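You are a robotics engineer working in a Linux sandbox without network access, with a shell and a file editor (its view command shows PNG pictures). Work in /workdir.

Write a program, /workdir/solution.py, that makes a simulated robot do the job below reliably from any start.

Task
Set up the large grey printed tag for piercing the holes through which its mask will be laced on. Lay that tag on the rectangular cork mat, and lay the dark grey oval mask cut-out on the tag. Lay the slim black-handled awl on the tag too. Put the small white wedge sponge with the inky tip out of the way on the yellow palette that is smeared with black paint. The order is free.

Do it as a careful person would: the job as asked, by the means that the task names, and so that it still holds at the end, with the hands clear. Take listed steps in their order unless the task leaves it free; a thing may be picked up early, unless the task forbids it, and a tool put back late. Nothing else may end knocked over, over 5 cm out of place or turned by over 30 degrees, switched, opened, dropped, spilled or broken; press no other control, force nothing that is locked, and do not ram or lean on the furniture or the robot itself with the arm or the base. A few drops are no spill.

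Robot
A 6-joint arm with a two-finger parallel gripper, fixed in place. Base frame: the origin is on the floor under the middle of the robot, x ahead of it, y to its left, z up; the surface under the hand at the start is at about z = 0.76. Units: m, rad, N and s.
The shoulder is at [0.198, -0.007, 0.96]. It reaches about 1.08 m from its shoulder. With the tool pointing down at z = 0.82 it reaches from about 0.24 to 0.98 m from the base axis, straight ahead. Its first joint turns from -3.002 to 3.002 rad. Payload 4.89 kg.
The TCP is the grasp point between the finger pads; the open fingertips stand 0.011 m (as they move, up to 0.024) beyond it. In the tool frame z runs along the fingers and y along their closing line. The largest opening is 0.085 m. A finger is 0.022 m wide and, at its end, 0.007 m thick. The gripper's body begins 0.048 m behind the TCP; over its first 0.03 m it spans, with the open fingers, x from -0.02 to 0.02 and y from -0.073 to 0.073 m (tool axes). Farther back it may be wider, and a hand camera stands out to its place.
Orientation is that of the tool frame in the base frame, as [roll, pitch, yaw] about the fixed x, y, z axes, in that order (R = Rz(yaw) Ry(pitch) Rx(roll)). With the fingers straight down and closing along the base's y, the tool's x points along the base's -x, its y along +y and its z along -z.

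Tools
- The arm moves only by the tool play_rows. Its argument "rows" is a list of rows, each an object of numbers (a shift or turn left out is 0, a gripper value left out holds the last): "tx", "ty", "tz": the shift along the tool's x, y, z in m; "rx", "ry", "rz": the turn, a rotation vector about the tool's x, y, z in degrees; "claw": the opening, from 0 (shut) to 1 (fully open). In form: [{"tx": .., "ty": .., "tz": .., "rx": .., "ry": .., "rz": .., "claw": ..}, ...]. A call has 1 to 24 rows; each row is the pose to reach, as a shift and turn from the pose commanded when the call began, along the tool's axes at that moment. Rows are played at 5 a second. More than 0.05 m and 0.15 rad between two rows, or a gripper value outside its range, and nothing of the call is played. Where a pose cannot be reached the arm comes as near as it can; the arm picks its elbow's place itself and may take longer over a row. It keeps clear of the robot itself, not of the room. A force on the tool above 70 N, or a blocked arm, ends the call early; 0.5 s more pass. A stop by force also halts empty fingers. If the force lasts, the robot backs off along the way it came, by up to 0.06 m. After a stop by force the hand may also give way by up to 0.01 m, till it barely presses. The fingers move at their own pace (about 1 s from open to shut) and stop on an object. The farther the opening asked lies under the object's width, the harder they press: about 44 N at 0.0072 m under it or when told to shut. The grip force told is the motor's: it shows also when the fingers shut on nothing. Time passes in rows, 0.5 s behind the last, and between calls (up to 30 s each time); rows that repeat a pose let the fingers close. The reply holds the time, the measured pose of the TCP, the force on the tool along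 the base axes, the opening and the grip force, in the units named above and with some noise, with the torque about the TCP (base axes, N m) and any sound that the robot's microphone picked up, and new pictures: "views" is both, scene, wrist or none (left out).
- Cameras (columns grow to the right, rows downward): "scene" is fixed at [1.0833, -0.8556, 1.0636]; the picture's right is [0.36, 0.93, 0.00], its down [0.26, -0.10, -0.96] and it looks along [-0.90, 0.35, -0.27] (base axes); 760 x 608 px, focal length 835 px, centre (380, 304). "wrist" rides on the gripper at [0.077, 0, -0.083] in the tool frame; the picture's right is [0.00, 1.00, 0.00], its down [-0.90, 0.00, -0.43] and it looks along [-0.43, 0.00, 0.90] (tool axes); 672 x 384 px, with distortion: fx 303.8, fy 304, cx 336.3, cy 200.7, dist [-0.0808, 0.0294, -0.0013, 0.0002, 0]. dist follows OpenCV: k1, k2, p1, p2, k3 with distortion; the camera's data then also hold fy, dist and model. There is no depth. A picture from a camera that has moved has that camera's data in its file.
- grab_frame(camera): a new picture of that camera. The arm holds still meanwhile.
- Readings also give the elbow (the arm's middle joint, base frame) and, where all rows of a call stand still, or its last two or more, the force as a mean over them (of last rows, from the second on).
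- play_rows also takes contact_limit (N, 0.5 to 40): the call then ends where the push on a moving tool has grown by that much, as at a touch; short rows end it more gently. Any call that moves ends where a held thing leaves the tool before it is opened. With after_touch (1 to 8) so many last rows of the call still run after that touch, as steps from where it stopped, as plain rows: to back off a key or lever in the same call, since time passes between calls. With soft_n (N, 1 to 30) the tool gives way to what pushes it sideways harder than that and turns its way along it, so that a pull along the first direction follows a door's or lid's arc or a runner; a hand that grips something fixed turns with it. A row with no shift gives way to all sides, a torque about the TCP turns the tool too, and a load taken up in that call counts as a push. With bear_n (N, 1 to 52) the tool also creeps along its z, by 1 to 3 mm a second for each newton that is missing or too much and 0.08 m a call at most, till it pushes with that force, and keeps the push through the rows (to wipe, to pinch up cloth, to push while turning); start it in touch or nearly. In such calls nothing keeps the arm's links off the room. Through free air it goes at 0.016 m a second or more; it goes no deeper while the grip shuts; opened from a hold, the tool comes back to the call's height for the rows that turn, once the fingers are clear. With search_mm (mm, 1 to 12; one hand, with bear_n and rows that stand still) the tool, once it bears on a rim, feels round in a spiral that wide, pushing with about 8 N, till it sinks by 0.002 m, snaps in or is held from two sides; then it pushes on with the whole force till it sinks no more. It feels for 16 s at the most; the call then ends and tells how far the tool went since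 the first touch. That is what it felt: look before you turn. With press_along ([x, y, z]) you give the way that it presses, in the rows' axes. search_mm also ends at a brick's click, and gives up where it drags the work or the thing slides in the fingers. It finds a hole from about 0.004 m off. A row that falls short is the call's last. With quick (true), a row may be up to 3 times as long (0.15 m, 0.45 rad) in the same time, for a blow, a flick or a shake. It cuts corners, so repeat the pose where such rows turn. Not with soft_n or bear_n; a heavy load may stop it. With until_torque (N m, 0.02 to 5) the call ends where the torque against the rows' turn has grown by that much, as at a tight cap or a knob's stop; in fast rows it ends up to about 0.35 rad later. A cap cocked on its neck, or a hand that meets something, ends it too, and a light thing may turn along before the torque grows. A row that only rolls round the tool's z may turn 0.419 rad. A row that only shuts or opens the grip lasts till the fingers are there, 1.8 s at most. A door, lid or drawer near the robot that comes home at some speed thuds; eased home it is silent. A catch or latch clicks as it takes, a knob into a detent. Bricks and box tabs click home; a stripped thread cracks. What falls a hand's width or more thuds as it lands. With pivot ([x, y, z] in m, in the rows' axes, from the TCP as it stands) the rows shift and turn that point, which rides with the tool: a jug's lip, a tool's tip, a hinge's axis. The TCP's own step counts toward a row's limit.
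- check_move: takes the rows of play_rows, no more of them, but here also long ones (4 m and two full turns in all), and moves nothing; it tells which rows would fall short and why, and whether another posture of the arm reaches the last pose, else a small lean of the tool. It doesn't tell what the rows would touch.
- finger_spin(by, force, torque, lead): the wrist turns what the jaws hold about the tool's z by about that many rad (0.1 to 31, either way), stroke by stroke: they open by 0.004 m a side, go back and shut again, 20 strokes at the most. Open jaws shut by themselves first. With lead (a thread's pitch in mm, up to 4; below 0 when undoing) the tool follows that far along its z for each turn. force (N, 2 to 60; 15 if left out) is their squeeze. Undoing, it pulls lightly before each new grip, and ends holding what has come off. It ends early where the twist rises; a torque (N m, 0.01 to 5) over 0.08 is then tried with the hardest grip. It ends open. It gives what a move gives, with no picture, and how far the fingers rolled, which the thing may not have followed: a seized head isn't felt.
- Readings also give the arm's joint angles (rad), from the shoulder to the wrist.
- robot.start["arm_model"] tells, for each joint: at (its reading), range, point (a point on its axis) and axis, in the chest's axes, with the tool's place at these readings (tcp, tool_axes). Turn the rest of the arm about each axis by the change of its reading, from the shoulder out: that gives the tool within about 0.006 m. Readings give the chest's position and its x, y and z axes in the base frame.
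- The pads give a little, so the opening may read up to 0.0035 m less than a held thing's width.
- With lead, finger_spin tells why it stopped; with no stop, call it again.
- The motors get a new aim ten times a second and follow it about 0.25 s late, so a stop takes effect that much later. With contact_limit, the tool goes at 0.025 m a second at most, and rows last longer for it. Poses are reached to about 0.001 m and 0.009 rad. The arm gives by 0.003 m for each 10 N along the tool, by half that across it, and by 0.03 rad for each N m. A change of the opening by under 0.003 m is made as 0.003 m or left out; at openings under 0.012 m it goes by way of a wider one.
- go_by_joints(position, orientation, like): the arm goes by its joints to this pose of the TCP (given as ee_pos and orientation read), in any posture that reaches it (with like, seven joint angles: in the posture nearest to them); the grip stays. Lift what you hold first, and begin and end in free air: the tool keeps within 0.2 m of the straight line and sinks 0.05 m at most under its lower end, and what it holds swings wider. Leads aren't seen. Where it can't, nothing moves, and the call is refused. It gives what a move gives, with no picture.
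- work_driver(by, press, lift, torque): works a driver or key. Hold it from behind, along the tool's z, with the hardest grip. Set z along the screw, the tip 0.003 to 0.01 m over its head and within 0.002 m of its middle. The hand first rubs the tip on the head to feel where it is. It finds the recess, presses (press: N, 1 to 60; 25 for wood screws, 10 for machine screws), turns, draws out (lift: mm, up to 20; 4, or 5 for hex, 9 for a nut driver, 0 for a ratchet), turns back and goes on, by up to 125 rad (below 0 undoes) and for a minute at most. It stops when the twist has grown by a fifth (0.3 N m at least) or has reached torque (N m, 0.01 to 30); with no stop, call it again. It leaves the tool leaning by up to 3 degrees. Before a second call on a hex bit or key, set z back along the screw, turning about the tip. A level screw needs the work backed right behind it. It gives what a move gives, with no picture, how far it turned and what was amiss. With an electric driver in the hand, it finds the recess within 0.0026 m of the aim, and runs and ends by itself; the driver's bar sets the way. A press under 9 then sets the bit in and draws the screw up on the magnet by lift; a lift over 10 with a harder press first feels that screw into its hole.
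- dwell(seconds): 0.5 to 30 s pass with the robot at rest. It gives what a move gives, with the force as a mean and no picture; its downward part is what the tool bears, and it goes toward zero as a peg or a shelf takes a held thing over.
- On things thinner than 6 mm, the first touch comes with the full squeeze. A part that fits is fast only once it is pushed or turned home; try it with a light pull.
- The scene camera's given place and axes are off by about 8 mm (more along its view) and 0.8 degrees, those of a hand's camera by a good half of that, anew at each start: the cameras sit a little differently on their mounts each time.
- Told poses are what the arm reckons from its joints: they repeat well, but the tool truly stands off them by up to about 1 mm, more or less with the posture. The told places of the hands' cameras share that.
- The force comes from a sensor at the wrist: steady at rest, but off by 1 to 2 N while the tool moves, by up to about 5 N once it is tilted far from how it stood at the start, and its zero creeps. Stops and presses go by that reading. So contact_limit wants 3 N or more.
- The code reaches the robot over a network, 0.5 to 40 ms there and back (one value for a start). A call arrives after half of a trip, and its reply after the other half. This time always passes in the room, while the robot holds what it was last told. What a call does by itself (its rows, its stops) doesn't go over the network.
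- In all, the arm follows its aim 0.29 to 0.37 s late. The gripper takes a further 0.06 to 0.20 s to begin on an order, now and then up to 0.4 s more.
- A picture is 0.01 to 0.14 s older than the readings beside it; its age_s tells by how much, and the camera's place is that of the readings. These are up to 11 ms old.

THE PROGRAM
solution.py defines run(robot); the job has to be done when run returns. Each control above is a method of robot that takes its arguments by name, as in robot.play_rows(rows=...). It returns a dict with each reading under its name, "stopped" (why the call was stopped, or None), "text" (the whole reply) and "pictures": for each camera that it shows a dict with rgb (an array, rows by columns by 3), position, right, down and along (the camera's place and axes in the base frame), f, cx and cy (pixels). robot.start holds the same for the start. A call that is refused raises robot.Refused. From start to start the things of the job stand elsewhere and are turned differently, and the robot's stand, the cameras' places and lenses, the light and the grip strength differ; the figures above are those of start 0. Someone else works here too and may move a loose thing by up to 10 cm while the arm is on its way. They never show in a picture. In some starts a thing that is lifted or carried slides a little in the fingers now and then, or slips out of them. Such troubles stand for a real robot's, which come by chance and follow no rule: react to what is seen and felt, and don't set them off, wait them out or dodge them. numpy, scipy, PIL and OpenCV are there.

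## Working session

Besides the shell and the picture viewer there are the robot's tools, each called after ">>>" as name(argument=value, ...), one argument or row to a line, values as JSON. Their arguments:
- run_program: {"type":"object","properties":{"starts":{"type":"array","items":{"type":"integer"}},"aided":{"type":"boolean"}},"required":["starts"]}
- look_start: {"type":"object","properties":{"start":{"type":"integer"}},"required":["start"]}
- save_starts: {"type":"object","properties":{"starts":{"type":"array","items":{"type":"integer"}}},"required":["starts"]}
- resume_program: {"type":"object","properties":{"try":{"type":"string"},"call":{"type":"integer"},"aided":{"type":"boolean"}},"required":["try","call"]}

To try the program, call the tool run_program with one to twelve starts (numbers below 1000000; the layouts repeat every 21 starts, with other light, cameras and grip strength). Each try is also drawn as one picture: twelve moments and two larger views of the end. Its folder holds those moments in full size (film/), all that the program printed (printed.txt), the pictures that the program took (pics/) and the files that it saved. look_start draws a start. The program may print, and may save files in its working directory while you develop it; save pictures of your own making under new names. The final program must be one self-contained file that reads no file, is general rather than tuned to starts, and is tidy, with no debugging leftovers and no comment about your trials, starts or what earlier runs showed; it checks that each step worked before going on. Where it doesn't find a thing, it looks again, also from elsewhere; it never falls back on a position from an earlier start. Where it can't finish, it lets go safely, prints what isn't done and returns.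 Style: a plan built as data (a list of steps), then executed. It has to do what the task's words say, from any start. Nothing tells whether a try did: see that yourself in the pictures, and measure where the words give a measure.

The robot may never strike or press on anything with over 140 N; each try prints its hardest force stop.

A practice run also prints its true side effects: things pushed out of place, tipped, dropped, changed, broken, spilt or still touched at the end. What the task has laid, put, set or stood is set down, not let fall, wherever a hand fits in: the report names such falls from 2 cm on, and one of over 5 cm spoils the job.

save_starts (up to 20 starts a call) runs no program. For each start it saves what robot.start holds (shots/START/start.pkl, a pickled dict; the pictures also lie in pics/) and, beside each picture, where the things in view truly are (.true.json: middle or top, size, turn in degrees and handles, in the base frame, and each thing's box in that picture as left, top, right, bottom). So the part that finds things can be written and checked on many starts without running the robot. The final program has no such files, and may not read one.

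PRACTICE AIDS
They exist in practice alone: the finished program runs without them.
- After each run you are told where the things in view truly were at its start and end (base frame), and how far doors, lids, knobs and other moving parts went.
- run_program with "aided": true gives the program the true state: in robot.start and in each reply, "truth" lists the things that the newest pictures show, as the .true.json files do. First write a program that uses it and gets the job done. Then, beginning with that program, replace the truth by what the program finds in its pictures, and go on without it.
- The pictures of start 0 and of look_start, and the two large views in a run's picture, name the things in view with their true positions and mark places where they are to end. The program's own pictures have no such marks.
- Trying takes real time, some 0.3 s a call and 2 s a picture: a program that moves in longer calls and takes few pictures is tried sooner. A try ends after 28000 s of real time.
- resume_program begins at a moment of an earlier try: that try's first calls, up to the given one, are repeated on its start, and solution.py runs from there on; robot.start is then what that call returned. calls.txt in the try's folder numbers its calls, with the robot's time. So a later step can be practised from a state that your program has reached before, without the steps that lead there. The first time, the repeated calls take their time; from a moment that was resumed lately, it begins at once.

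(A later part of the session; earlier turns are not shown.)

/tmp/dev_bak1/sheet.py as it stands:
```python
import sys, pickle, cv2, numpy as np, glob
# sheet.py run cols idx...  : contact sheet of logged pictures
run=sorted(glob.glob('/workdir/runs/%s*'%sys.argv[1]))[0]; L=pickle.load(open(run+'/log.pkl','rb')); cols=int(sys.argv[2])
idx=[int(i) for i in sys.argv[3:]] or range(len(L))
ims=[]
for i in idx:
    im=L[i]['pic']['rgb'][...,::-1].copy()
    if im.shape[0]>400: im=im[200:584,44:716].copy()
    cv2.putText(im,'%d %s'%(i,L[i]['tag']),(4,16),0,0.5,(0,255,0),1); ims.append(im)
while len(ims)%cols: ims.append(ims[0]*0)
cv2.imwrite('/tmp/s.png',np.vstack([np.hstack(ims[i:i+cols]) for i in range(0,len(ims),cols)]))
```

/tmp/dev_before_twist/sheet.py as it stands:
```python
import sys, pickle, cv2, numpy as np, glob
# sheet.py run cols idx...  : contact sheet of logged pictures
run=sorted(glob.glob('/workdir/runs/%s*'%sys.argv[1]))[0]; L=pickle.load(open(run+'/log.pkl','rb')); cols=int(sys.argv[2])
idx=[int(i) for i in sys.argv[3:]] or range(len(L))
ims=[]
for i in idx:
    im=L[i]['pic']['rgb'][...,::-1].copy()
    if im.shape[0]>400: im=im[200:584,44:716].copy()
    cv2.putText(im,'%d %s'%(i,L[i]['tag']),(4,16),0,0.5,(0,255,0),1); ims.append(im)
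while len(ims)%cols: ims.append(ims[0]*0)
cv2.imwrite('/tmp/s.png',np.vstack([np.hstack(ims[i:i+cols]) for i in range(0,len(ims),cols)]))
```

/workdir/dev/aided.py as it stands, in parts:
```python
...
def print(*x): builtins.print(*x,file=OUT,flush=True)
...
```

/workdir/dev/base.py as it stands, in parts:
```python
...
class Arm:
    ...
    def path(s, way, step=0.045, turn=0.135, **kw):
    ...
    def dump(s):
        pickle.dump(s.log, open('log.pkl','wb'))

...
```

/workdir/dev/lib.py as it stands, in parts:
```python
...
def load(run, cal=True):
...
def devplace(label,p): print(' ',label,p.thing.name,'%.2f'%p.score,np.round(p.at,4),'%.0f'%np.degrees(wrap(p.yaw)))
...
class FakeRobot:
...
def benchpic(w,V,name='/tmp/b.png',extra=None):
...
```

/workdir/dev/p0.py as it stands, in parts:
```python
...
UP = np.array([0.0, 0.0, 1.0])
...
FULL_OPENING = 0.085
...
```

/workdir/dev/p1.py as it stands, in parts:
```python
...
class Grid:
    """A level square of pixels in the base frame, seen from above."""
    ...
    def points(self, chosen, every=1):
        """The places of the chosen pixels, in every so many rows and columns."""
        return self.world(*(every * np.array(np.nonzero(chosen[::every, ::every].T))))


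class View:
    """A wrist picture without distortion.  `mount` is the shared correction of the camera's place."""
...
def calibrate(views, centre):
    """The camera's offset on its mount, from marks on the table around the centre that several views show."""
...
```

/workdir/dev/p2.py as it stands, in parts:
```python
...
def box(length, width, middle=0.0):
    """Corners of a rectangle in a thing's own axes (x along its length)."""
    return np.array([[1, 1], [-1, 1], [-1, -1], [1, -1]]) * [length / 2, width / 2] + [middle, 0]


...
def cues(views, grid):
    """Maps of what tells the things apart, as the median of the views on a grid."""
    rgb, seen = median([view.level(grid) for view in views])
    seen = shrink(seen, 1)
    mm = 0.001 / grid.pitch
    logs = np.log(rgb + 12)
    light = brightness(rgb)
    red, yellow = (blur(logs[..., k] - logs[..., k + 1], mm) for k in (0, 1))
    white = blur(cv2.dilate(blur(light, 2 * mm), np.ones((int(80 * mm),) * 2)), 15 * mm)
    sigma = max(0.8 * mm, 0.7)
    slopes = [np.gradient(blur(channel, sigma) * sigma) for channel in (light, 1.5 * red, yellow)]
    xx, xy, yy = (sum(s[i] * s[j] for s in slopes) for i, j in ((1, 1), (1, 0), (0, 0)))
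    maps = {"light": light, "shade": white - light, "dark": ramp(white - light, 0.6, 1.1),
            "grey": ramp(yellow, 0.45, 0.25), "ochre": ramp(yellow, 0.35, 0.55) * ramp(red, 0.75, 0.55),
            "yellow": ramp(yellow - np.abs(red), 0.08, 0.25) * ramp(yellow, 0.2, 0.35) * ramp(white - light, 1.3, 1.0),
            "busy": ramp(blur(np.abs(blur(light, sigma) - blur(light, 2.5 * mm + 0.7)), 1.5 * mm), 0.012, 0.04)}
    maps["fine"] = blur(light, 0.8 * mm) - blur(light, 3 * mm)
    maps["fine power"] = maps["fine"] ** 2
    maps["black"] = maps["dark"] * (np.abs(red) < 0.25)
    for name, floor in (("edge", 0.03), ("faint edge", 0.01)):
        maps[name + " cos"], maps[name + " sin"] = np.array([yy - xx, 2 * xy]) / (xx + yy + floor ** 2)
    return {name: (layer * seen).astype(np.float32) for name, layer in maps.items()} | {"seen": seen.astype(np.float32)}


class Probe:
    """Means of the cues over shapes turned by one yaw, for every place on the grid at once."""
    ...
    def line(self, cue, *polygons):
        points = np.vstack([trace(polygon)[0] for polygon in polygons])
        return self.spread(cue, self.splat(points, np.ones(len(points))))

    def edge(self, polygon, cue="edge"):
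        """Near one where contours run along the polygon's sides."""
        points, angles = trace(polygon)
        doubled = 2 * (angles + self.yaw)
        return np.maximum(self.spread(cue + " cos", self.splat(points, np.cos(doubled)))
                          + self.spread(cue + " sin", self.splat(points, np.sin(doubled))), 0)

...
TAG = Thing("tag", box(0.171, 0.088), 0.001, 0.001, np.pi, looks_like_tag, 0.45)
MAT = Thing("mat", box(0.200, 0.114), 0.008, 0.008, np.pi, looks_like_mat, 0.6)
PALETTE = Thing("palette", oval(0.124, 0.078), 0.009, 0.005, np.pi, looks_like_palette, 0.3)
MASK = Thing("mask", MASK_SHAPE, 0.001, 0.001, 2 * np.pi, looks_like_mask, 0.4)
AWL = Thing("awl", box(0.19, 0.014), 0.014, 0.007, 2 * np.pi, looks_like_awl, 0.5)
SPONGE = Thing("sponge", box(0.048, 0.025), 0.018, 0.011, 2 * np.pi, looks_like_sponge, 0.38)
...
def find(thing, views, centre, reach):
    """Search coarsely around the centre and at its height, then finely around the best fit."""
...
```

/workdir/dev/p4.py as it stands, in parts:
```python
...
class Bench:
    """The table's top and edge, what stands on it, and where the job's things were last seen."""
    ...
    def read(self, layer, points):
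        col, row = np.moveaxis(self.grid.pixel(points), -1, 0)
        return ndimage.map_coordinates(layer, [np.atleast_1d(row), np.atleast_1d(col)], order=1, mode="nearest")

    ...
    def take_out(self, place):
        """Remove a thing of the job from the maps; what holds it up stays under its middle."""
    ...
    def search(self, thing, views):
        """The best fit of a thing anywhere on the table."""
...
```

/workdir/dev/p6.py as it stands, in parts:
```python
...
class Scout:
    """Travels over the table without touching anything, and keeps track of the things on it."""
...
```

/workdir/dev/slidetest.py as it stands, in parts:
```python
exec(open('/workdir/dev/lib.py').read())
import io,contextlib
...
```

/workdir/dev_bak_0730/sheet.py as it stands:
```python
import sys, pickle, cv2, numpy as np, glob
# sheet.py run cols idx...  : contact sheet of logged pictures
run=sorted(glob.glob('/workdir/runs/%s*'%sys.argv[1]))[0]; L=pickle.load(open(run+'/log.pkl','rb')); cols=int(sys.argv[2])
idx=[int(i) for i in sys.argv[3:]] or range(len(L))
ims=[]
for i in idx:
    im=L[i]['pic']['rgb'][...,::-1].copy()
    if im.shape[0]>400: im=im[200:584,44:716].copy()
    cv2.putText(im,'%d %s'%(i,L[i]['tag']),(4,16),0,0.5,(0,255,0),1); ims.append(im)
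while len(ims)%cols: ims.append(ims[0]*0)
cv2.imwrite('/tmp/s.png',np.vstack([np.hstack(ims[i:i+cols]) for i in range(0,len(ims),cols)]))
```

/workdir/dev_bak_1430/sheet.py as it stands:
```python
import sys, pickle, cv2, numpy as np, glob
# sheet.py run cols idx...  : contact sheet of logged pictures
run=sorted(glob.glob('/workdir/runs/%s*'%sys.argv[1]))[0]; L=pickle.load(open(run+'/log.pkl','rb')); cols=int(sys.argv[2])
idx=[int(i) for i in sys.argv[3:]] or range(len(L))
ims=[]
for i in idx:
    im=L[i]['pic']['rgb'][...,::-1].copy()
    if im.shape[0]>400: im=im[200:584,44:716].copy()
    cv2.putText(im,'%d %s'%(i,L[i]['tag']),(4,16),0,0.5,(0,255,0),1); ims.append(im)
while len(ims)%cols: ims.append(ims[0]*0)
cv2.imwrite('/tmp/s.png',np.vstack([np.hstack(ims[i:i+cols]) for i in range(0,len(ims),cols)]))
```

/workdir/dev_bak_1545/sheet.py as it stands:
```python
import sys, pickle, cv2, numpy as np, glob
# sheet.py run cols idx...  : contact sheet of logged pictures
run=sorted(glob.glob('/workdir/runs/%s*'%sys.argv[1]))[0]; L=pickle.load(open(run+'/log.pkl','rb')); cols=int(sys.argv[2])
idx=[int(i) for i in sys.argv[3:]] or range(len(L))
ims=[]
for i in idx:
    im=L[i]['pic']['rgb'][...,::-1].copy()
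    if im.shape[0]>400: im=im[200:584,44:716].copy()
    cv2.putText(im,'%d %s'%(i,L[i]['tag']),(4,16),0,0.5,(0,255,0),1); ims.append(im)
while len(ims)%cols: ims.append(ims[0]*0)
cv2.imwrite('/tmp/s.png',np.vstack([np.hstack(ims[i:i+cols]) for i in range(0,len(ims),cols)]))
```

```bash
cd /workdir && cat dev/lib.py dev/tail.py dev/sheet.py dev/brief.py; ls runs | tail -40; ls runs/057_start240; cat runs/057_start240/printed.txt
```

```text
import pickle, glob, time, sys, os
for f in sorted(glob.glob('/workdir/dev/p[0-9].py')):
    if os.path.basename(f)<=os.environ.get('UPTO','p9.py'): exec(compile(open(f).read(),f,'exec'))
RUNS=sorted(glob.glob('/workdir/runs/011_*'))+['/workdir/runs/010_start20']
def load(run, cal=True):
    L=pickle.load(open(run+'/log.pkl','rb')); mount=np.zeros(6); T={}
    for l in L:
        l['view']=View(l['pic'],mount,l['opening'])
        l['T']={t['name']:t for t in (l.get('truth') or []) if not (t['name'] in ('printed tag','paint palette') and 'top' in t)}
        if l['tag']=='survey': T.update(l['T'])
    z=0.76
    if cal:
        if not os.path.exists(run+'/cal.pkl'):
            pickle.dump(calibrate([l['view'] for l in L if l['tag']=='survey'], np.array([0.38,-0.58,0.76])),open(run+'/cal.pkl','wb'))
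        mount[:]=pickle.load(open(run+'/cal.pkl','rb'))
    return L,T,z
def save(name,im): cv2.imwrite(name,np.clip(im,0,255).astype(np.uint8)[...,::-1] if im.ndim==3 else np.clip(im,0,255).astype(np.uint8))
def tile(ims,cols):
    ims=list(ims)
    while len(ims)%cols: ims.append(ims[0]*0)
    return np.vstack([np.hstack(ims[i:i+cols]) for i in range(0,len(ims),cols)])
NAMES=dict(tag='printed tag',mat='cork piercing mat',mask='mask cut-out',awl='awl',sponge='wedge sponge',palette='paint palette')
def tpose(T,k):
    t=T.get(NAMES[k])
    if t is None: return None
    c=np.array(t.get('centre',t.get('top')),float)
    if k=='sponge':
        K=np.array(t['corners']); y=bearing(K[0]-K[3]+K[1]-K[2])
    else: y=np.radians(t['yaw']+(90 if k in('tag','mask') else 0))
    return c,y
def patch(v,c,y,hx,hy,res):
    u,w=np.meshgrid(np.arange(-hx,hx,res),np.arange(hy,-hy,-res))
    r,s=v.sample(c+u[...,None]*heading(y)+w[...,None]*heading(y+np.pi/2)); r[~s]*=0.5
    r[len(r)//2,::8]=(0,255,0); r[::8,r.shape[1]//2]=(0,255,0)
    return r
EXCL=None
TH=dict(tag=TAG,mat=MAT,mask=MASK,awl=AWL,sponge=SPONGE,palette=PALETTE)
def tplace(T,k):
    p=tpose(T,k)
    if p is None: return None
    c,y=p; t=T[NAMES[k]]
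    z=t['foot_top_z'][0] if 'foot_top_z' in t else (0.76 if k=='mat' else t['top_z']-0.019)
    return Place(TH[k],at_height(c,z),y+(np.radians(-45) if k=='palette' else 0))
def both(k,V,centre,reach,t):
    global EXCL
    EXCL=None; p=find(TH[k],V,at_height(centre,t.at[2]),reach); EXCL=t.at; q=find(TH[k],V,at_height(centre,t.at[2]),reach); EXCL=None
    return p,q
def crop(V,p,half=0.06,pitch=0.0006):
    g=Grid(p.at+UP*p.thing.rise,half,pitch)
    st=np.array([np.where(s[...,None],a,np.nan) for a,s in [v.level(g) for v in V]])
    import warnings; warnings.simplefilter('ignore')
    rgb=np.nan_to_num(np.nanmedian(st,0)).astype(np.uint8).copy()
    cv2.polylines(rgb,[np.rint(g.pixel(p.outline)).astype(np.int32)],True,(0,255,0)); cv2.putText(rgb,'%.2f'%p.score,(2,14),0,0.5,(0,255,255),1)
    return rgb
RUNS2=sorted(glob.glob('/workdir/runs/014_*'))
def dev(*a): print(*a)
def devplace(label,p): print(' ',label,p.thing.name,'%.2f'%p.score,np.round(p.at,4),'%.0f'%np.degrees(wrap(p.yaw)))
def devshot(*a): pass
class FakeRobot:
    def __init__(s,n): s.start=pickle.load(open(f'/workdir/shots/{n%21}/start.pkl','rb'))
def offline(run,redo=False):
    """Worker with the bench of a run"""
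    run=glob.glob('/workdir/runs/'+run+'*')[0]
    L=readlog(run); w=Worker(FakeRobot(int(run.split('start')[1])))
    w.mount[:]=L[-1]['mount']
    for l in L: l['view']=View(l['pic'],w.mount,l['opening'])
    V=[l['view'] for l in L if l['tag']=='survey']
    w.centre[2]=float(open(run+'/out.txt').readline().split()[1])
    f=run+'/bench.pkl'
    if redo or not os.path.exists(f):
        w.bench=Bench(V,w.centre)
        for thing in (MAT, PALETTE, TAG, MASK, AWL, SPONGE):
            place = w.bench.search(thing, V); devplace('survey',place)
            if place.score >= thing.least_score: w.bench.take_out(place); w.bench.places[thing] = place
        b=w.bench; d=dict(b.__dict__); d['places']={t.name:(p.at,p.yaw,p.score) for t,p in b.places.items()}; d['grid']=b.grid.__dict__
        pickle.dump(d,open(f,'wb'))
    d=pickle.load(open(f,'rb')); b=w.bench=Bench.__new__(Bench); b.__dict__.update(d); b.grid=Grid(**d['grid'])
    b.places={TH[k]:Place(TH[k],*v) for k,v in d['places'].items()}
    return w,L,V
def benchpic(w,V,name='/tmp/b.png',extra=None):
    b=w.bench; g=Grid(b.grid.centre,b.grid.half,0.001)
    st=np.array([np.where(s[...,None],a,np.nan) for a,s in [v.level(g) for v in V]],np.float16)
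    import warnings; warnings.simplefilter('ignore')
    rgb=np.nan_to_num(np.nanmedian(st,0)).astype(np.uint8).copy()
    for p in b.clutter:
        c=cv2.applyColorMap(np.uint8([[min((p[2]-b.table)/0.15,1)*255]]),cv2.COLORMAP_JET)[0,0][::-1]
        cv2.circle(rgb,tuple(np.rint(g.pixel(p)).astype(int).tolist()),1,c.tolist(),-1)
    for p in b.places.values(): cv2.polylines(rgb,[np.rint(g.pixel(p.outline)).astype(np.int32)],True,(0,255,0))
    if extra is not None:
        for p in extra: cv2.circle(rgb,tuple(np.rint(g.pixel(p)).astype(int).tolist()),1,(255,0,255),-1)
    save(name,rgb)
def scatter(title,*sets,size=420,equal=True):
    P=np.vstack([s for s,_ in sets]); lo,hi=P.min(0),P.max(0); sp=(hi-lo)*1.05
    if equal: sp[:]=sp.max()
    im=np.full((size,size,3),255,np.uint8)
    for S,col in sets:
        for p in S: u=(p-lo)/sp*(size-20)+10; cv2.circle(im,(int(u[0]),size-int(u[1])),1+(col[0]>0),col,-1)
    cv2.putText(im,'%s x%.2f..%.2f y%.2f..%.2f'%(title,lo[0],lo[0]+sp[0],lo[1],lo[1]+sp[1]),(4,14),0,0.45,(0,0,0),1)
    return im

def readlog(run):
    L=pickle.load(open(run+'/log.pkl','rb'))
    for l in L:
        if l['pic']['rgb'].ndim<3: l['pic']['rgb']=cv2.imdecode(l['pic']['rgb'],1)
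    return L

# ---- dev logging
import pickle, traceback
EXCL=None
OUT=open('out.txt','w'); LOG=[]; TRUTH={}; NOW={}
NAMES=dict(tag='printed tag',mat='cork piercing mat',mask='mask cut-out',awl='awl',sponge='wedge sponge',palette='paint palette')
def dev(*x): print(*x,file=OUT,flush=True)
def devshot(w,view): LOG[-1].update(pos=w.arm.pose.at,rot=w.arm.pose.axes,opening=w.arm.pose.opening,mount=w.mount.copy(),tag='survey' if w.bench is None else 'look'); w.bench and dev('  pic',len(LOG)-1)
def devplace(label,p):
    t=TRUTH.get(NAMES[p.thing.name]); e=''
    if t: e='err %.0fmm'%(1000*gap(p.at,t.get('centre',t.get('top'))))
    dev('  %s %s %.2f'%(label,p.thing.name,p.score),np.round(p.at,4),'%.0f'%np.degrees(wrap(p.yaw)),e)
class Spy:
    def __init__(s,r): s.r=r; s.start=r.start; s.Refused=r.Refused; s.n=0
    def __getattr__(s,k):
        def call(**kw):
            rep=getattr(s.r,k)(**kw); s.n+=1
            if rep.get('stopped') and 'changed by' not in rep['stopped']: dev('  STOP call',s.n,rep['stopped'][:200])
            if 'out of reach' in rep.get('text','') or 'short' in rep.get('text',''): dev('  SHORT call',s.n,rep['joint angles'],rep['text'][:400].replace('\n',' | '))
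            if k=='grab_frame': LOG.append(dict(pic=rep['pictures'][kw['camera']],truth=rep.get('truth'),call=s.n))
            for t in rep.get('truth') or []:
                n=t['name']
                if n=='blank tag' or 'top' in t and n!='cork piercing mat' or 'centre' in t and n=='cork piercing mat': continue
                c=np.array(t.get('centre',t.get('top')))
                if k=='grab_frame' or 'play' in k:
                    o=NOW.get(n)
                    if o is None: NOW[n]=c
                    elif np.linalg.norm(o-c)>0.004 and k=='grab_frame': dev('     [moved call %d] %s'%(s.n,n),o,'->',c,t.get('yaw'),t.get('tilt')); NOW[n]=c
                TRUTH[n]=t
            return rep
        return call
DROP={}; SHOVE=False
#HOOKS
_run=run
def run(robot):
    try: _run(Spy(robot))
    except Exception: dev(traceback.format_exc()); print('CRASH',traceback.format_exc()[-300:])
    for l in LOG: l['pic']=dict(l['pic'],rgb=cv2.imencode('.jpg',np.ascontiguousarray(l['pic']['rgb']),[cv2.IMWRITE_JPEG_QUALITY,99,cv2.IMWRITE_JPEG_SAMPLING_FACTOR,cv2.IMWRITE_JPEG_SAMPLING_FACTOR_444])[1])
    pickle.dump(LOG,open('log.pkl','wb'))
import cv2,numpy as np,glob,os,sys
run=glob.glob('/workdir/runs/'+sys.argv[1]+'*')[0]; want=[int(a) for a in sys.argv[2:]]
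G=[int(l.split()[0]) for l in open(run+'/calls.txt') if 'grab_frame' in l]
F=sorted(glob.glob(run+'/pics/*_wrist.png'))[1:]
assert len(G)==len(F),(len(G),len(F))
ims=[]
for c,f in zip(G,F):
    if c in want:
        im=cv2.imread(f); im=cv2.resize(im,None,fx=0.85,fy=0.85,interpolation=cv2.INTER_AREA); cv2.putText(im,str(c),(5,25),0,0.9,(0,255,0),2); ims.append(im)
while len(ims)%3: ims.append(ims[0]*0)
cv2.imwrite('/tmp/t.png',np.vstack([np.hstack(ims[i:i+3]) for i in range(0,len(ims),3)]))
import sys,glob,re
for d in sorted(glob.glob('/workdir/runs/'+sys.argv[1]+'*')):
    L=open(d+'/out.txt').read().replace('np.float64','').split('\n')
    print('###',d[14:],L[0][:12])
    print('  confirm',' '.join('%s:%s'%(l.split()[1][:3],l.split()[2]) for l in L if l.startswith('confirm')))
    print('  plans',' | '.join(re.sub(r' cost [-0-9.]+| grip|plan |room ','',l) for l in L if l.startswith('plan')))
    print('  F',' '.join(l.split()[-1] for l in L if l.startswith(('took sponge','over sponge'))),'travel',' '.join('%s/%s'%(l.split()[-5],l.split()[-1]) for l in L if l.startswith('travel')),'over',' '.join(l.split()[-1] for l in L if l.startswith('overhang')))
    low={}
    for l in L:
        m=re.match(r'  (spot|survey) (\w+) ([0-9.]+)',l)
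        if m: low.setdefault(m[2],[]).append(float(m[3]))
    print('  min',{k:min(v) for k,v in low.items()})
    n={}
    for l in L:
        m=re.match(r' +\[moved call \d+\] ([a-z -]+) \[',l)
        if m: n[m[1]]=n.get(m[1],0)+1
        if 'TROUBLE' in l or 'Error' in l: print('  ',l[:140])
    print('  moved',n)
048_start212
048_start213
048_start214
048_start215
048_start216
048_start217
048_start218
048_start219
048_start220
048_start221
049_start216
050_start216
051_start173
051_start175
051_start190
051_start191
051_start216
051_start217
052_start175
053_start175
054_start175
054_start216
055_start175
056_start216
057_start231
057_start232
057_start233
057_start234
057_start235
057_start236
057_start237
057_start238
057_start239
057_start240
057_start241
057_start242
058_start240
059_start240
060_start240
061_start240
calls.txt
film
film.png
pics
printed.txt
solution.py
Setback while trying to lay the tag on the mat: stopped in row 13: the held thing left the tool; the commanded pose is now the measured one
Setback while trying to lay the tag on the mat: stopped in row 4: the force on the tool passed its limit at 70 N (the readings are from after the stop); the commanded pose is now the measured one
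Setback while trying to lay the tag on the mat: stopped in row 3: the force on the tool passed its limit at 70 N (the readings are from after the stop); the commanded pose is now the measured one
Setback while trying to lay the tag on the mat: the mat is nowhere to be seen
Setback while trying to lay the tag on the mat: the mat is nowhere to be seen
Setback while trying to lay the tag on the mat: the mat is nowhere to be seen
Setback while trying to lay the tag on the mat: the mat is nowhere to be seen
Setback while trying to lay the tag on the mat: the mat is nowhere to be seen
Not done: lay the tag on the mat (the mat is nowhere to be seen).
Not done: lay the mask on the tag (its support is not in place).
Not done: lay the awl on the tag (its support is not in place).
```

View /workdir/start0/pics/000_scene.png

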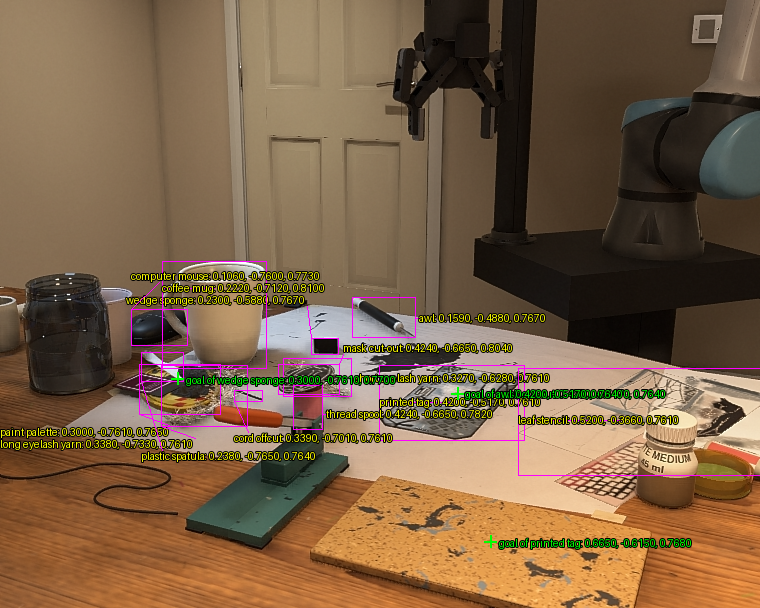

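View /workdir/runs/057_start240/film.png

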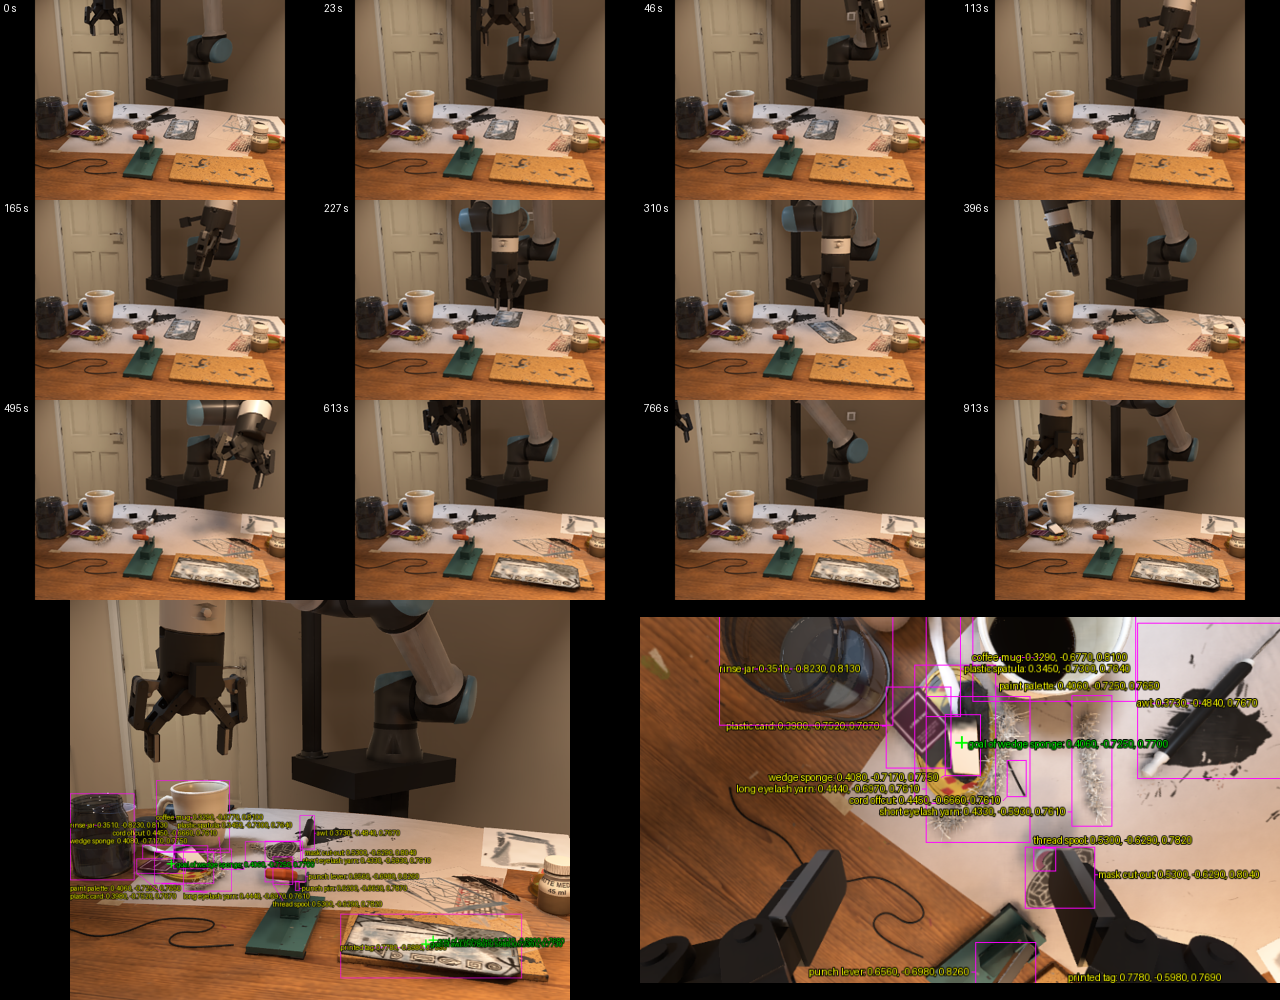

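```bash
cd /workdir && sed -n 80,172p runs/057_start240/calls.txt | cut -c1-220; ls runs/057_start240/film; ls runs/061_start240
```

```text
80 227.4 s grab_frame
81 228.9 s play_rows
82 231.0 s play_rows
83 233.5 s play_rows
84 236.0 s play_rows
85 238.5 s play_rows
86 239.4 s play_rows
87 240.5 s play_rows
88 244.1 s play_rows
89 244.1 s grab_frame
90 252.7 s play_rows
91 252.8 s grab_frame
92 254.1 s play_rows
93 257.2 s play_rows
94 260.9 s play_rows
95 262.2 s play_rows
96 265.3 s play_rows
97 267.0 s play_rows
98 268.7 s play_rows
99 272.5 s play_rows
100 272.5 s grab_frame
101 279.4 s play_rows
102 279.4 s grab_frame
103 291.3 s play_rows
104 291.4 s grab_frame
105 310.3 s play_rows
106 310.4 s grab_frame
107 311.9 s play_rows
108 313.8 s play_rows
109 316.5 s play_rows
110 319.2 s play_rows
111 321.9 s play_rows
112 322.8 s play_rows
113 323.9 s play_rows
114 327.1 s play_rows
115 327.1 s grab_frame
116 342.4 s play_rows
117 342.4 s grab_frame
118 352.6 s play_rows
119 352.6 s grab_frame
120 354.1 s play_rows
121 356.0 s play_rows
122 358.7 s play_rows
123 359.9 s play_rows
124 361.0 s play_rows
125 362.9 s play_rows
126 367.1 s play_rows
127 367.1 s grab_frame
128 375.4 s play_rows
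129 375.4 s grab_frame
130 396.4 s play_rows
131 396.4 s grab_frame
132 406.3 s play_rows
133 406.3 s grab_frame
134 407.8 s play_rows
135 409.7 s play_rows
136 411.8 s play_rows
137 413.9 s play_rows
138 415.0 s play_rows
139 416.1 s play_rows
140 418.0 s play_rows
141 422.5 s play_rows
142 422.6 s grab_frame
143 431.1 s play_rows
144 431.1 s grab_frame
145 443.6 s play_rows
146 445.3 s play_rows
147 445.4 s grab_frame
148 446.7 s play_rows
149 449.8 s play_rows
150 453.5 s play_rows
151 454.8 s play_rows
152 459.7 s play_rows
153 459.8 s grab_frame
154 460.9 s play_rows
155 463.1 s play_rows
156 464.8 s play_rows
157 470.3 s play_rows
158 472.0 s play_rows
159 473.3 s play_rows
160 477.2 s play_rows
161 477.3 s grab_frame
162 487.1 s play_rows
163 488.8 s play_rows
164 488.9 s grab_frame
165 495.3 s play_rows
166 495.4 s grab_frame
167 502.8 s play_rows
168 502.8 s grab_frame
169 512.1 s play_rows
170 516.4 s play_rows
171 516.4 s grab_frame
172 518.6 s play_rows
00_0s.png
01_23s.png
02_46s.png
03_113s.png
04_165s.png
05_227s.png
06_310s.png
07_396s.png
08_495s.png
09_613s.png
10_766s.png
11_913s.png
calls.txt
film
film.png
printed.txt
solution.py
```

```bash
cd /workdir && python3 dev/sheet.py 057_start240 100 102 104 106 115 117 127 129 131 142 144 153 161 164 166
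```

```text
(no output)
```

View /tmp/t.png

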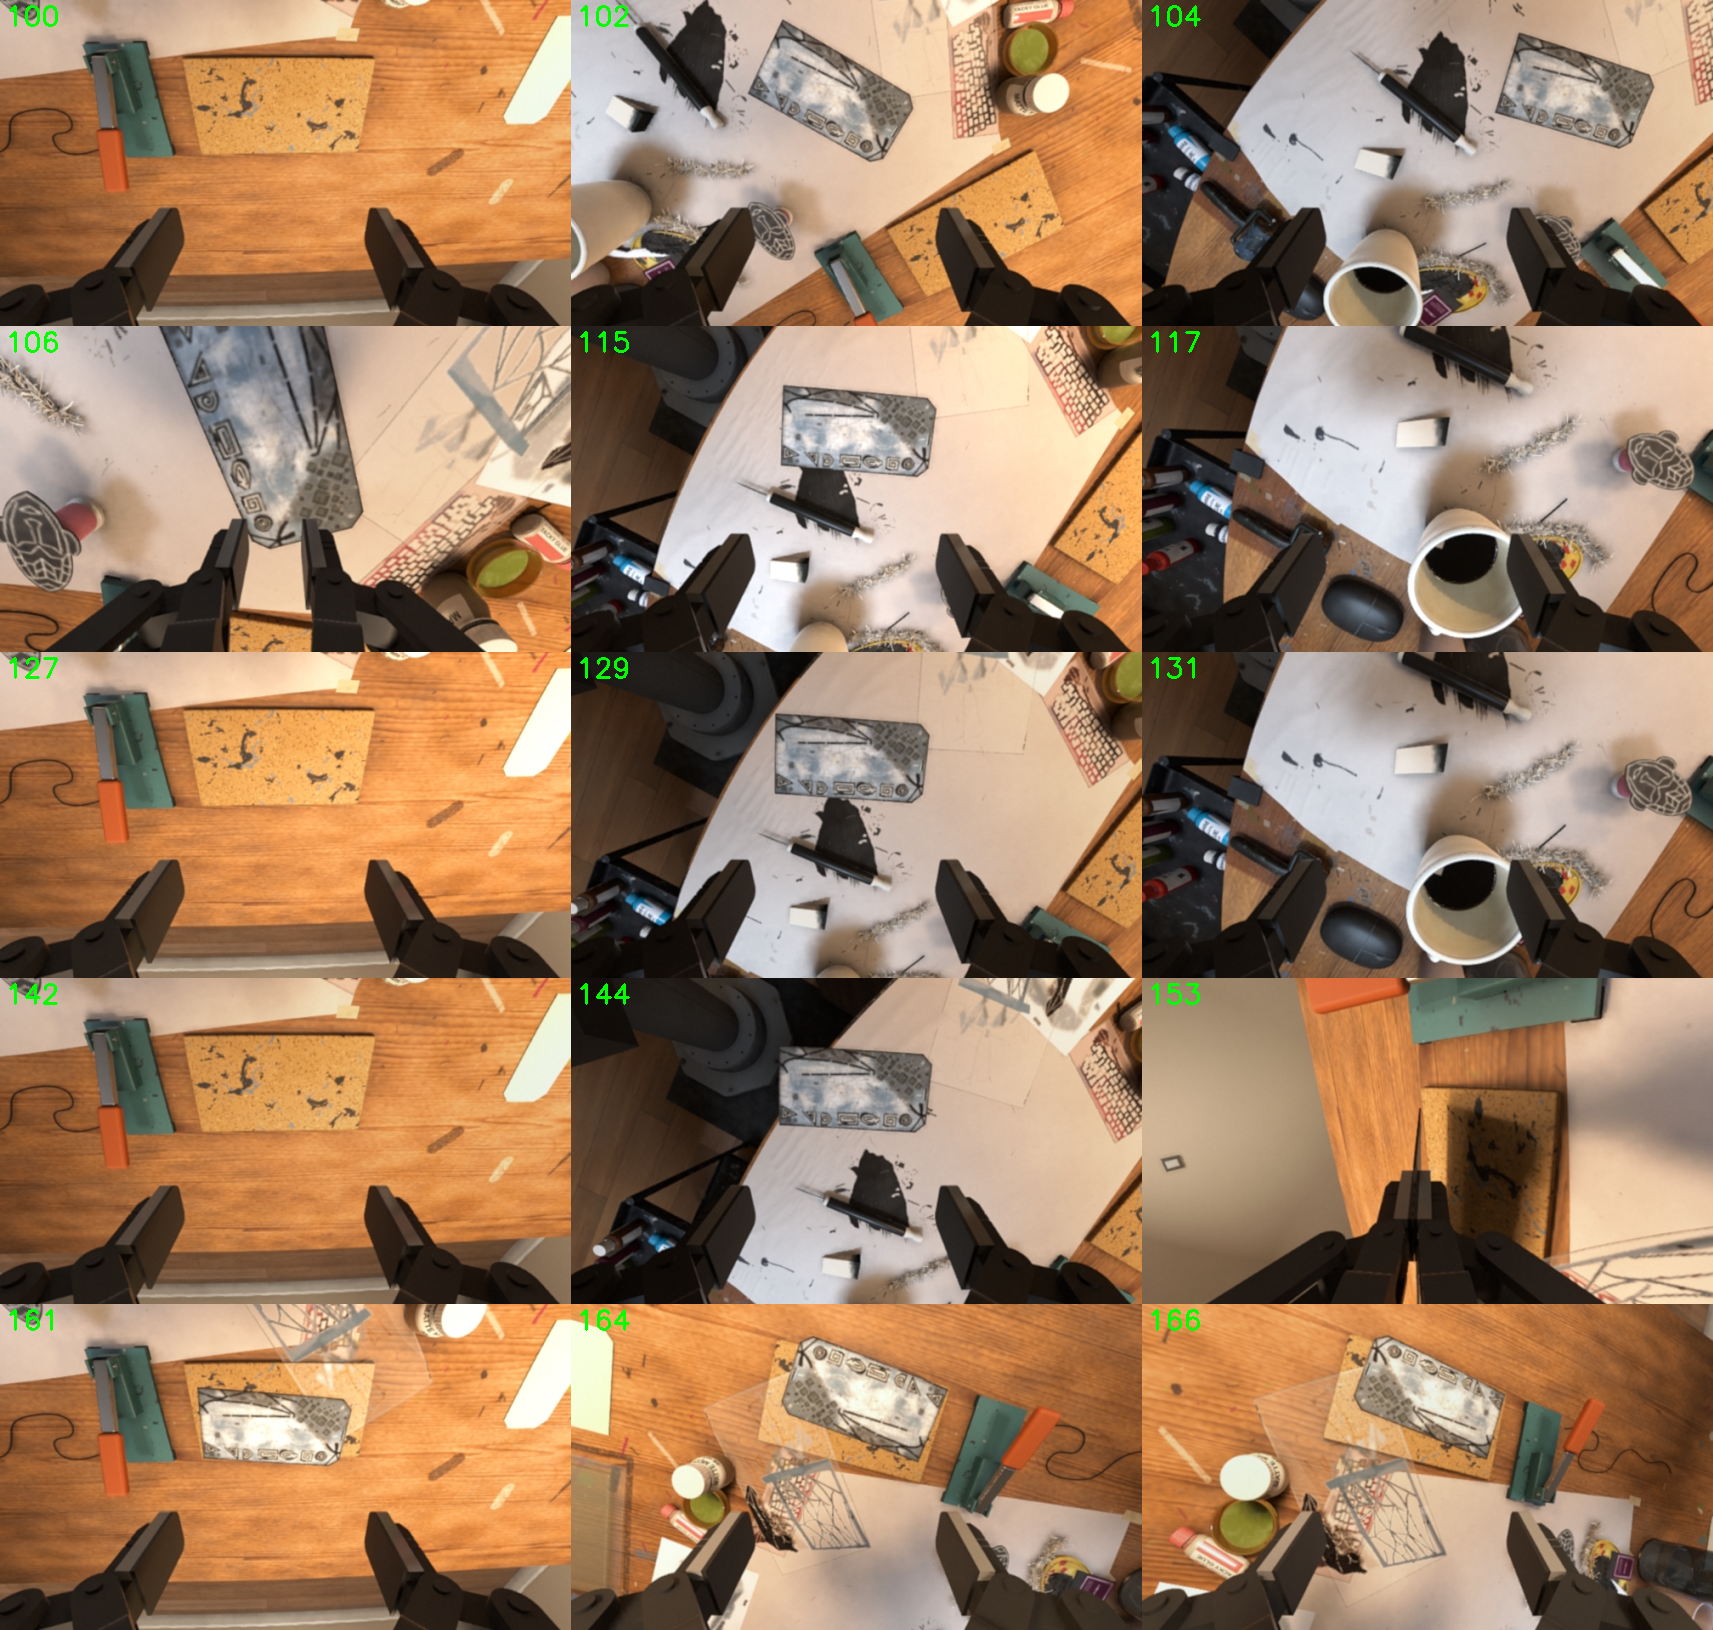

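```bash
cd /workdir && grep -l "70 N" runs/*/printed.txt runs/*/out.txt 2>/dev/null | sed 's#runs/##'; echo; for f in $(grep -l "70 N" runs/*/out.txt); do echo "## $f"; grep -B7 -m2 "STOP.*70 N" $f | grep -v "pic \|spot" | cut -c1-150; done | head -120
```

```text
006_start4/printed.txt
027_start137/printed.txt
057_start240/printed.txt
059_start240/printed.txt
060_start240/printed.txt
020_start132/out.txt
026_start137/out.txt
027_start137/out.txt
028_start137/out.txt

## runs/020_start132/out.txt
confirm mask 0.98
   push F 1.0 z 0.7859
   push F 7.1 z 0.7858
   push F 9.4 z 0.7857
  STOP call 235 stopped in row 6: the force on the tool passed its limit at 70 N (the readings are from after the stop); the commanded pose is now the
## runs/026_start137/out.txt
confirm mask 0.95
   push F 0.4 z 0.7858
   push F 3.3 z 0.7857
   push F 3.8 z 0.7857
  STOP call 182 stopped in row 3: the force on the tool passed its limit at 70 N (the readings are from after the stop); the commanded pose is now the
## runs/027_start137/out.txt
     [moved call 12] mask cut-out [ 0.55  -0.613  0.761] -> [ 0.477 -0.57   0.761] -103.0 0
     [moved call 21] mask cut-out [ 0.477 -0.57   0.761] -> [ 0.418 -0.528  0.761] -52.0 0
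  STOP call 24 stopped in row 22: the force on the tool passed its limit at 70 N (the readings are from after the stop); the commanded pose is now the
## runs/028_start137/out.txt
     [moved call 381] mask cut-out [ 0.479 -0.557  0.761] -> [ 0.406 -0.517  0.761] -39.0 0
face 3 0.003 0.015 0 F [2.5 5.1 0.2] went 0.051 turn 0 0 
     [moved call 390] mask cut-out [ 0.406 -0.517  0.761] -> [ 0.452 -0.54   0.761] -39.0 0
face 3 0.003 0.015 0 F [2.5 3.3 0.6] went 0.062 turn 0 0 
     [moved call 399] mask cut-out [ 0.452 -0.54   0.761] -> [ 0.508 -0.567  0.761] -39.0 0
edge 2.5 0.005 0.02 0 F [3.7 4.1 4. ] went 0.073 turn -2 0 
     [moved call 408] mask cut-out [ 0.508 -0.567  0.761] -> [ 0.442 -0.536  0.761] -41.0 0
  STOP call 412 stopped in row 8: the force on the tool passed its limit at 70 N (the readings are from after the stop); the commanded pose is now the
edge 2.5 0.005 0.02 0 F [3.  0.1] went 0.037 turn 26 0 stopped in row 8: the force on the tool passed its limit at 70 N (the 
     [moved call 416] mask cut-out [ 0.442 -0.536  0.761] -> [ 0.478 -0.546  0.761] -15.0 0
  STOP call 420 stopped in row 1: the force on the tool passed its limit at 70 N (the readings are from after the stop); the commanded pose is now the
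```

```bash
cd /workdir && echo "runs with slips:"; grep -H "left the tool" runs/*/printed.txt | grep -v "test:" | sed 's#runs/##; s#/printed.txt:Setback while trying to##' | cut -c1-90; echo; ls runs | wc -l; echo "drag strokes:"; grep -H "^slide" runs/*/out.txt | grep "F 6.0" | cut -d/ -f2 | uniq -c
```

```text
runs with slips:
006_start0/printed.txt:stopped in row 6: the held thing left the tool; the commanded pose 
006_start4/printed.txt:stopped in row 2: the held thing left the tool; the commanded pose 
025_start134/printed.txt:Nothing is done: stopped in row 2: the held thing left the tool; 
025_start136/printed.txt:Nothing is done: stopped in row 1: the held thing left the tool; 
025_start137/printed.txt:Nothing is done: stopped in row 3: the held thing left the tool; 
057_start234 lay the mask on the tag: stopped in row 9: the held thing left the tool; the 
057_start238 lay the awl on the tag: stopped in row 23: the held thing left the tool; the 
057_start240 lay the tag on the mat: stopped in row 13: the held thing left the tool; the 

161
drag strokes:
      6 025_start135
     14 026_start134
      5 026_start135
     15 026_start136
      7 026_start137
     10 029_start137
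      1 032_start137
      3 034_start137
      2 035_start146
      5 035_start147
      5 035_start148
      7 035_start149
      6 035_start150
      2 036_start153
      6 036_start154
      2 036_start155
      3 036_start156
      9 055_start175
```

```bash
cd /workdir && grep -H "TROUBLE" runs/*/out.txt | grep -v "test:" | sed 's#runs/##; s#/out.txt:TROUBLE##' | cut -c1-110 | tail -50; ls runs/057_start240/pics | head -5; cat runs/057_start240/pics/$(ls runs/057_start240/pics | grep wrist.json | tail -1) | head -c 900
```

```text
035_start150 stopped in row 12: the force on the tool changed by as much as was asked; the commanded pose now 
036_start152 the sponge is no longer in the fingers
036_start152 the sponge is not in the fingers
036_start153 the sponge is no longer in the fingers
036_start154 the sponge is no longer in the fingers
036_start154 the sponge is nowhere to be seen
036_start154 the sponge is nowhere to be seen
036_start154 the sponge is nowhere to be seen
036_start154 the sponge is nowhere to be seen
036_start154 the sponge is nowhere to be seen
036_start154 the sponge is nowhere to be seen
036_start154 the sponge is nowhere to be seen
036_start154 stopped in row 8: the force on the tool changed by as much as was asked; the commanded pose now l
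036_start154 the tag is not in the fingers
036_start155 the sponge is no longer in the fingers
036_start156 the sponge is no longer in the fingers
036_start156 the sponge is not in the fingers
036_start156 stopped in row 3: the force on the tool changed by as much as was asked; the commanded pose now l
036_start157 the sponge is no longer in the fingers
037_start158 the sponge is not in the fingers
037_start162 the sponge is not in the fingers
037_start164 the sponge is not in the fingers
037_start164 the sponge is not in the fingers
037_start164 stopped in row 7: the force on the tool changed by as much as was asked; the commanded pose now l
037_start164 stopped in row 7: the force on the tool changed by as much as was asked; the commanded pose now l
037_start164 the sponge is not in the fingers
038_start167 stopped in row 10: the held thing left the tool; the commanded pose is now the measured one
038_start168 the sponge is nowhere to be seen
038_start168 the sponge is nowhere to be seen
038_start168 the sponge is nowhere to be seen
038_start168 the sponge is nowhere to be seen
038_start168 the sponge is nowhere to be seen
038_start168 the sponge is nowhere to be seen
038_start168 the sponge is nowhere to be seen
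038_start168 the sponge is nowhere to be seen
046_start174 the arm fell short
047_start175 stopped in row 6: the force on the tool changed by as much as was asked; the commanded pose now l
047_start176 stopped in row 11: the held thing left the tool; the commanded pose is now the measured one
051_start175 the mask is not in the fingers
051_start175 there is no way to slide the mask to the table's edge
051_start175 there is no way to slide the mask to the table's edge
051_start175 there is no way to slide the mask to the table's edge
051_start175 there is no way to slide the mask to the table's edge
051_start175 there is no way to slide the mask to the table's edge
051_start175 there is no way to slide the mask to the table's edge
051_start175 there is no way to slide the mask to the table's edge
051_start175 there is no way to slide the mask to the table's edge
055_start175 the awl was taken off its middle
056_start216 the awl was taken off its middle
056_start216 the awl was taken off its middle
000_scene.json
000_scene.png
000_wrist.json
000_wrist.png
003_wrist.json
{"position": [0.4071, -0.7257, 1.0427], "right": [-0.0008, 1.0, -0.0007], "down": [0.9759, 0.0009, 0.2183], "along": [0.2183, -0.0006, -0.9759], "f": 303.8, "cx": 336.3, "cy": 200.7, "fy": 304.0, "dist": [-0.0808, 0.0294, -0.0013, 0.0002, 0], "model": "radial", "age_s": 0.023}
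```

```bash
cd /workdir && cat >> dev/lib.py <<'E'

import json
def plain(run):
    """views of a final-build run, by call number"""
    run=glob.glob('/workdir/runs/'+run+'*')[0]
    G=[int(l.split()[0]) for l in open(run+'/calls.txt') if 'grab_frame' in l]
    F=sorted(glob.glob(run+'/pics/*_wrist.png'))[1:]
    mount=np.zeros(6); V={}
    for c,f in zip(G,F):
        p=json.load(open(f[:-3]+'json')); p['rgb']=cv2.imread(f)[...,::-1]
        V[c]=View(p,mount,FULL_OPENING)
    S=list(V.values())[:18]
    centre=Scout(FakeRobot(int(run.split('start')[1]))).centre
    if not os.path.exists(run+'/cal.pkl'): pickle.dump(calibrate(S,centre),open(run+'/cal.pkl','wb'))
    mount[:]=pickle.load(open(run+'/cal.pkl','rb'))
    return V,S,centre
E
cat > /tmp/m.py <<'E'
exec(open('/workdir/dev/lib.py').read())
V,S,c=plain('057_start240')
print(list(V))
m=find(MAT,[V[142]],np.array([0.76,-0.6,0.76]),0.13); devplace('bare',m)
for k in (161,164,166,168):
    p=find(MAT,[V[k]],m.at,0.13); devplace(str(k),p)
    g=Grid(m.at+UP*MAT.rise,0.15,0.0008); pr=Probe(cues([V[k]],g),g.pitch,m.yaw); h=g.size//2
    P=MAT.outline
    print('   sides',[round(float(pr.edge(np.array(e),'faint edge')[h,h]),2) for e in zip(P,np.roll(P,-1,0))],'margin',pr.line('ochre',box(MAT.length-0.012,MAT.width-0.012))[h,h])
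b=Bench(S,c)
for t in (MAT,PALETTE,TAG,MASK,AWL,SPONGE):
    p=b.search(t,S); devplace('s',p); b.take_out(p); b.places[t]=p
class W: bench=b
benchpic(W,S,'/tmp/b.png',b.grid.points(b.litter>0.5,3))
E
time python3 /tmp/m.py
```

```text
[3, 5, 7, 9, 11, 13, 15, 17, 19, 21, 23, 25, 27, 29, 31, 33, 35, 37, 44, 46, 48, 50, 55, 63, 65, 67, 76, 78, 80, 89, 91, 100, 102, 104, 106, 115, 117, 119, 127, 129, 131, 133, 142, 144, 147, 153, 161, 164, 166, 168, 171, 173, 175, 177, 179, 181, 183, 185, 187, 189, 191, 193, 195, 197, 199, 201, 203, 205, 210, 212, 214, 216, 218, 220, 222, 224, 226, 228, 230, 232, 234, 236, 238, 240, 242, 244, 249, 251, 253, 255, 257, 259, 261, 263, 265, 267, 269, 271, 273, 275, 277, 279, 281, 283, 288, 290, 292, 294, 296, 298, 300, 302, 304, 306, 308, 310, 312, 314, 316, 318, 320, 322, 327, 329, 331, 333, 335, 337, 339, 341, 343, 345, 347, 349, 351, 353, 355, 357, 359, 361, 365, 367, 369, 376, 383]
  bare mat 0.88 [ 0.772  -0.5808  0.76  ] 45
  161 mat 0.26 [ 0.7932 -0.6044  0.76  ] 43
   sides [0.94, 0.88, 0.27, 0.77] margin 0.33691746
  164 mat 0.28 [ 0.7712 -0.582   0.76  ] 44
   sides [0.84, 0.88, 0.49, 0.52] margin 0.37503076
  166 mat 0.29 [ 0.7652 -0.616   0.76  ] 33
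   sides [0.93, 0.88, 0.33, 0.52] margin 0.34847277
  168 mat 0.36 [ 0.792  -0.6048  0.76  ] 41
   sides [0.91, 0.94, 0.38, 0.73] margin 0.3853716
  s mat 0.92 [ 0.7707 -0.5796  0.76  ] 45
  s palette 0.58 [ 0.4087 -0.7236  0.76  ] 0
  s tag 0.86 [ 0.5255 -0.4816  0.76  ] 133
  s mask 0.80 [ 0.5305 -0.63    0.802 ] -45
  s awl 0.74 [ 0.3643 -0.458   0.76  ] 112
  s sponge 0.58 [ 0.3267 -0.5508  0.76  ] -17
real	1m57.812s
user	2m0.013s
sys	0m2.834s
```

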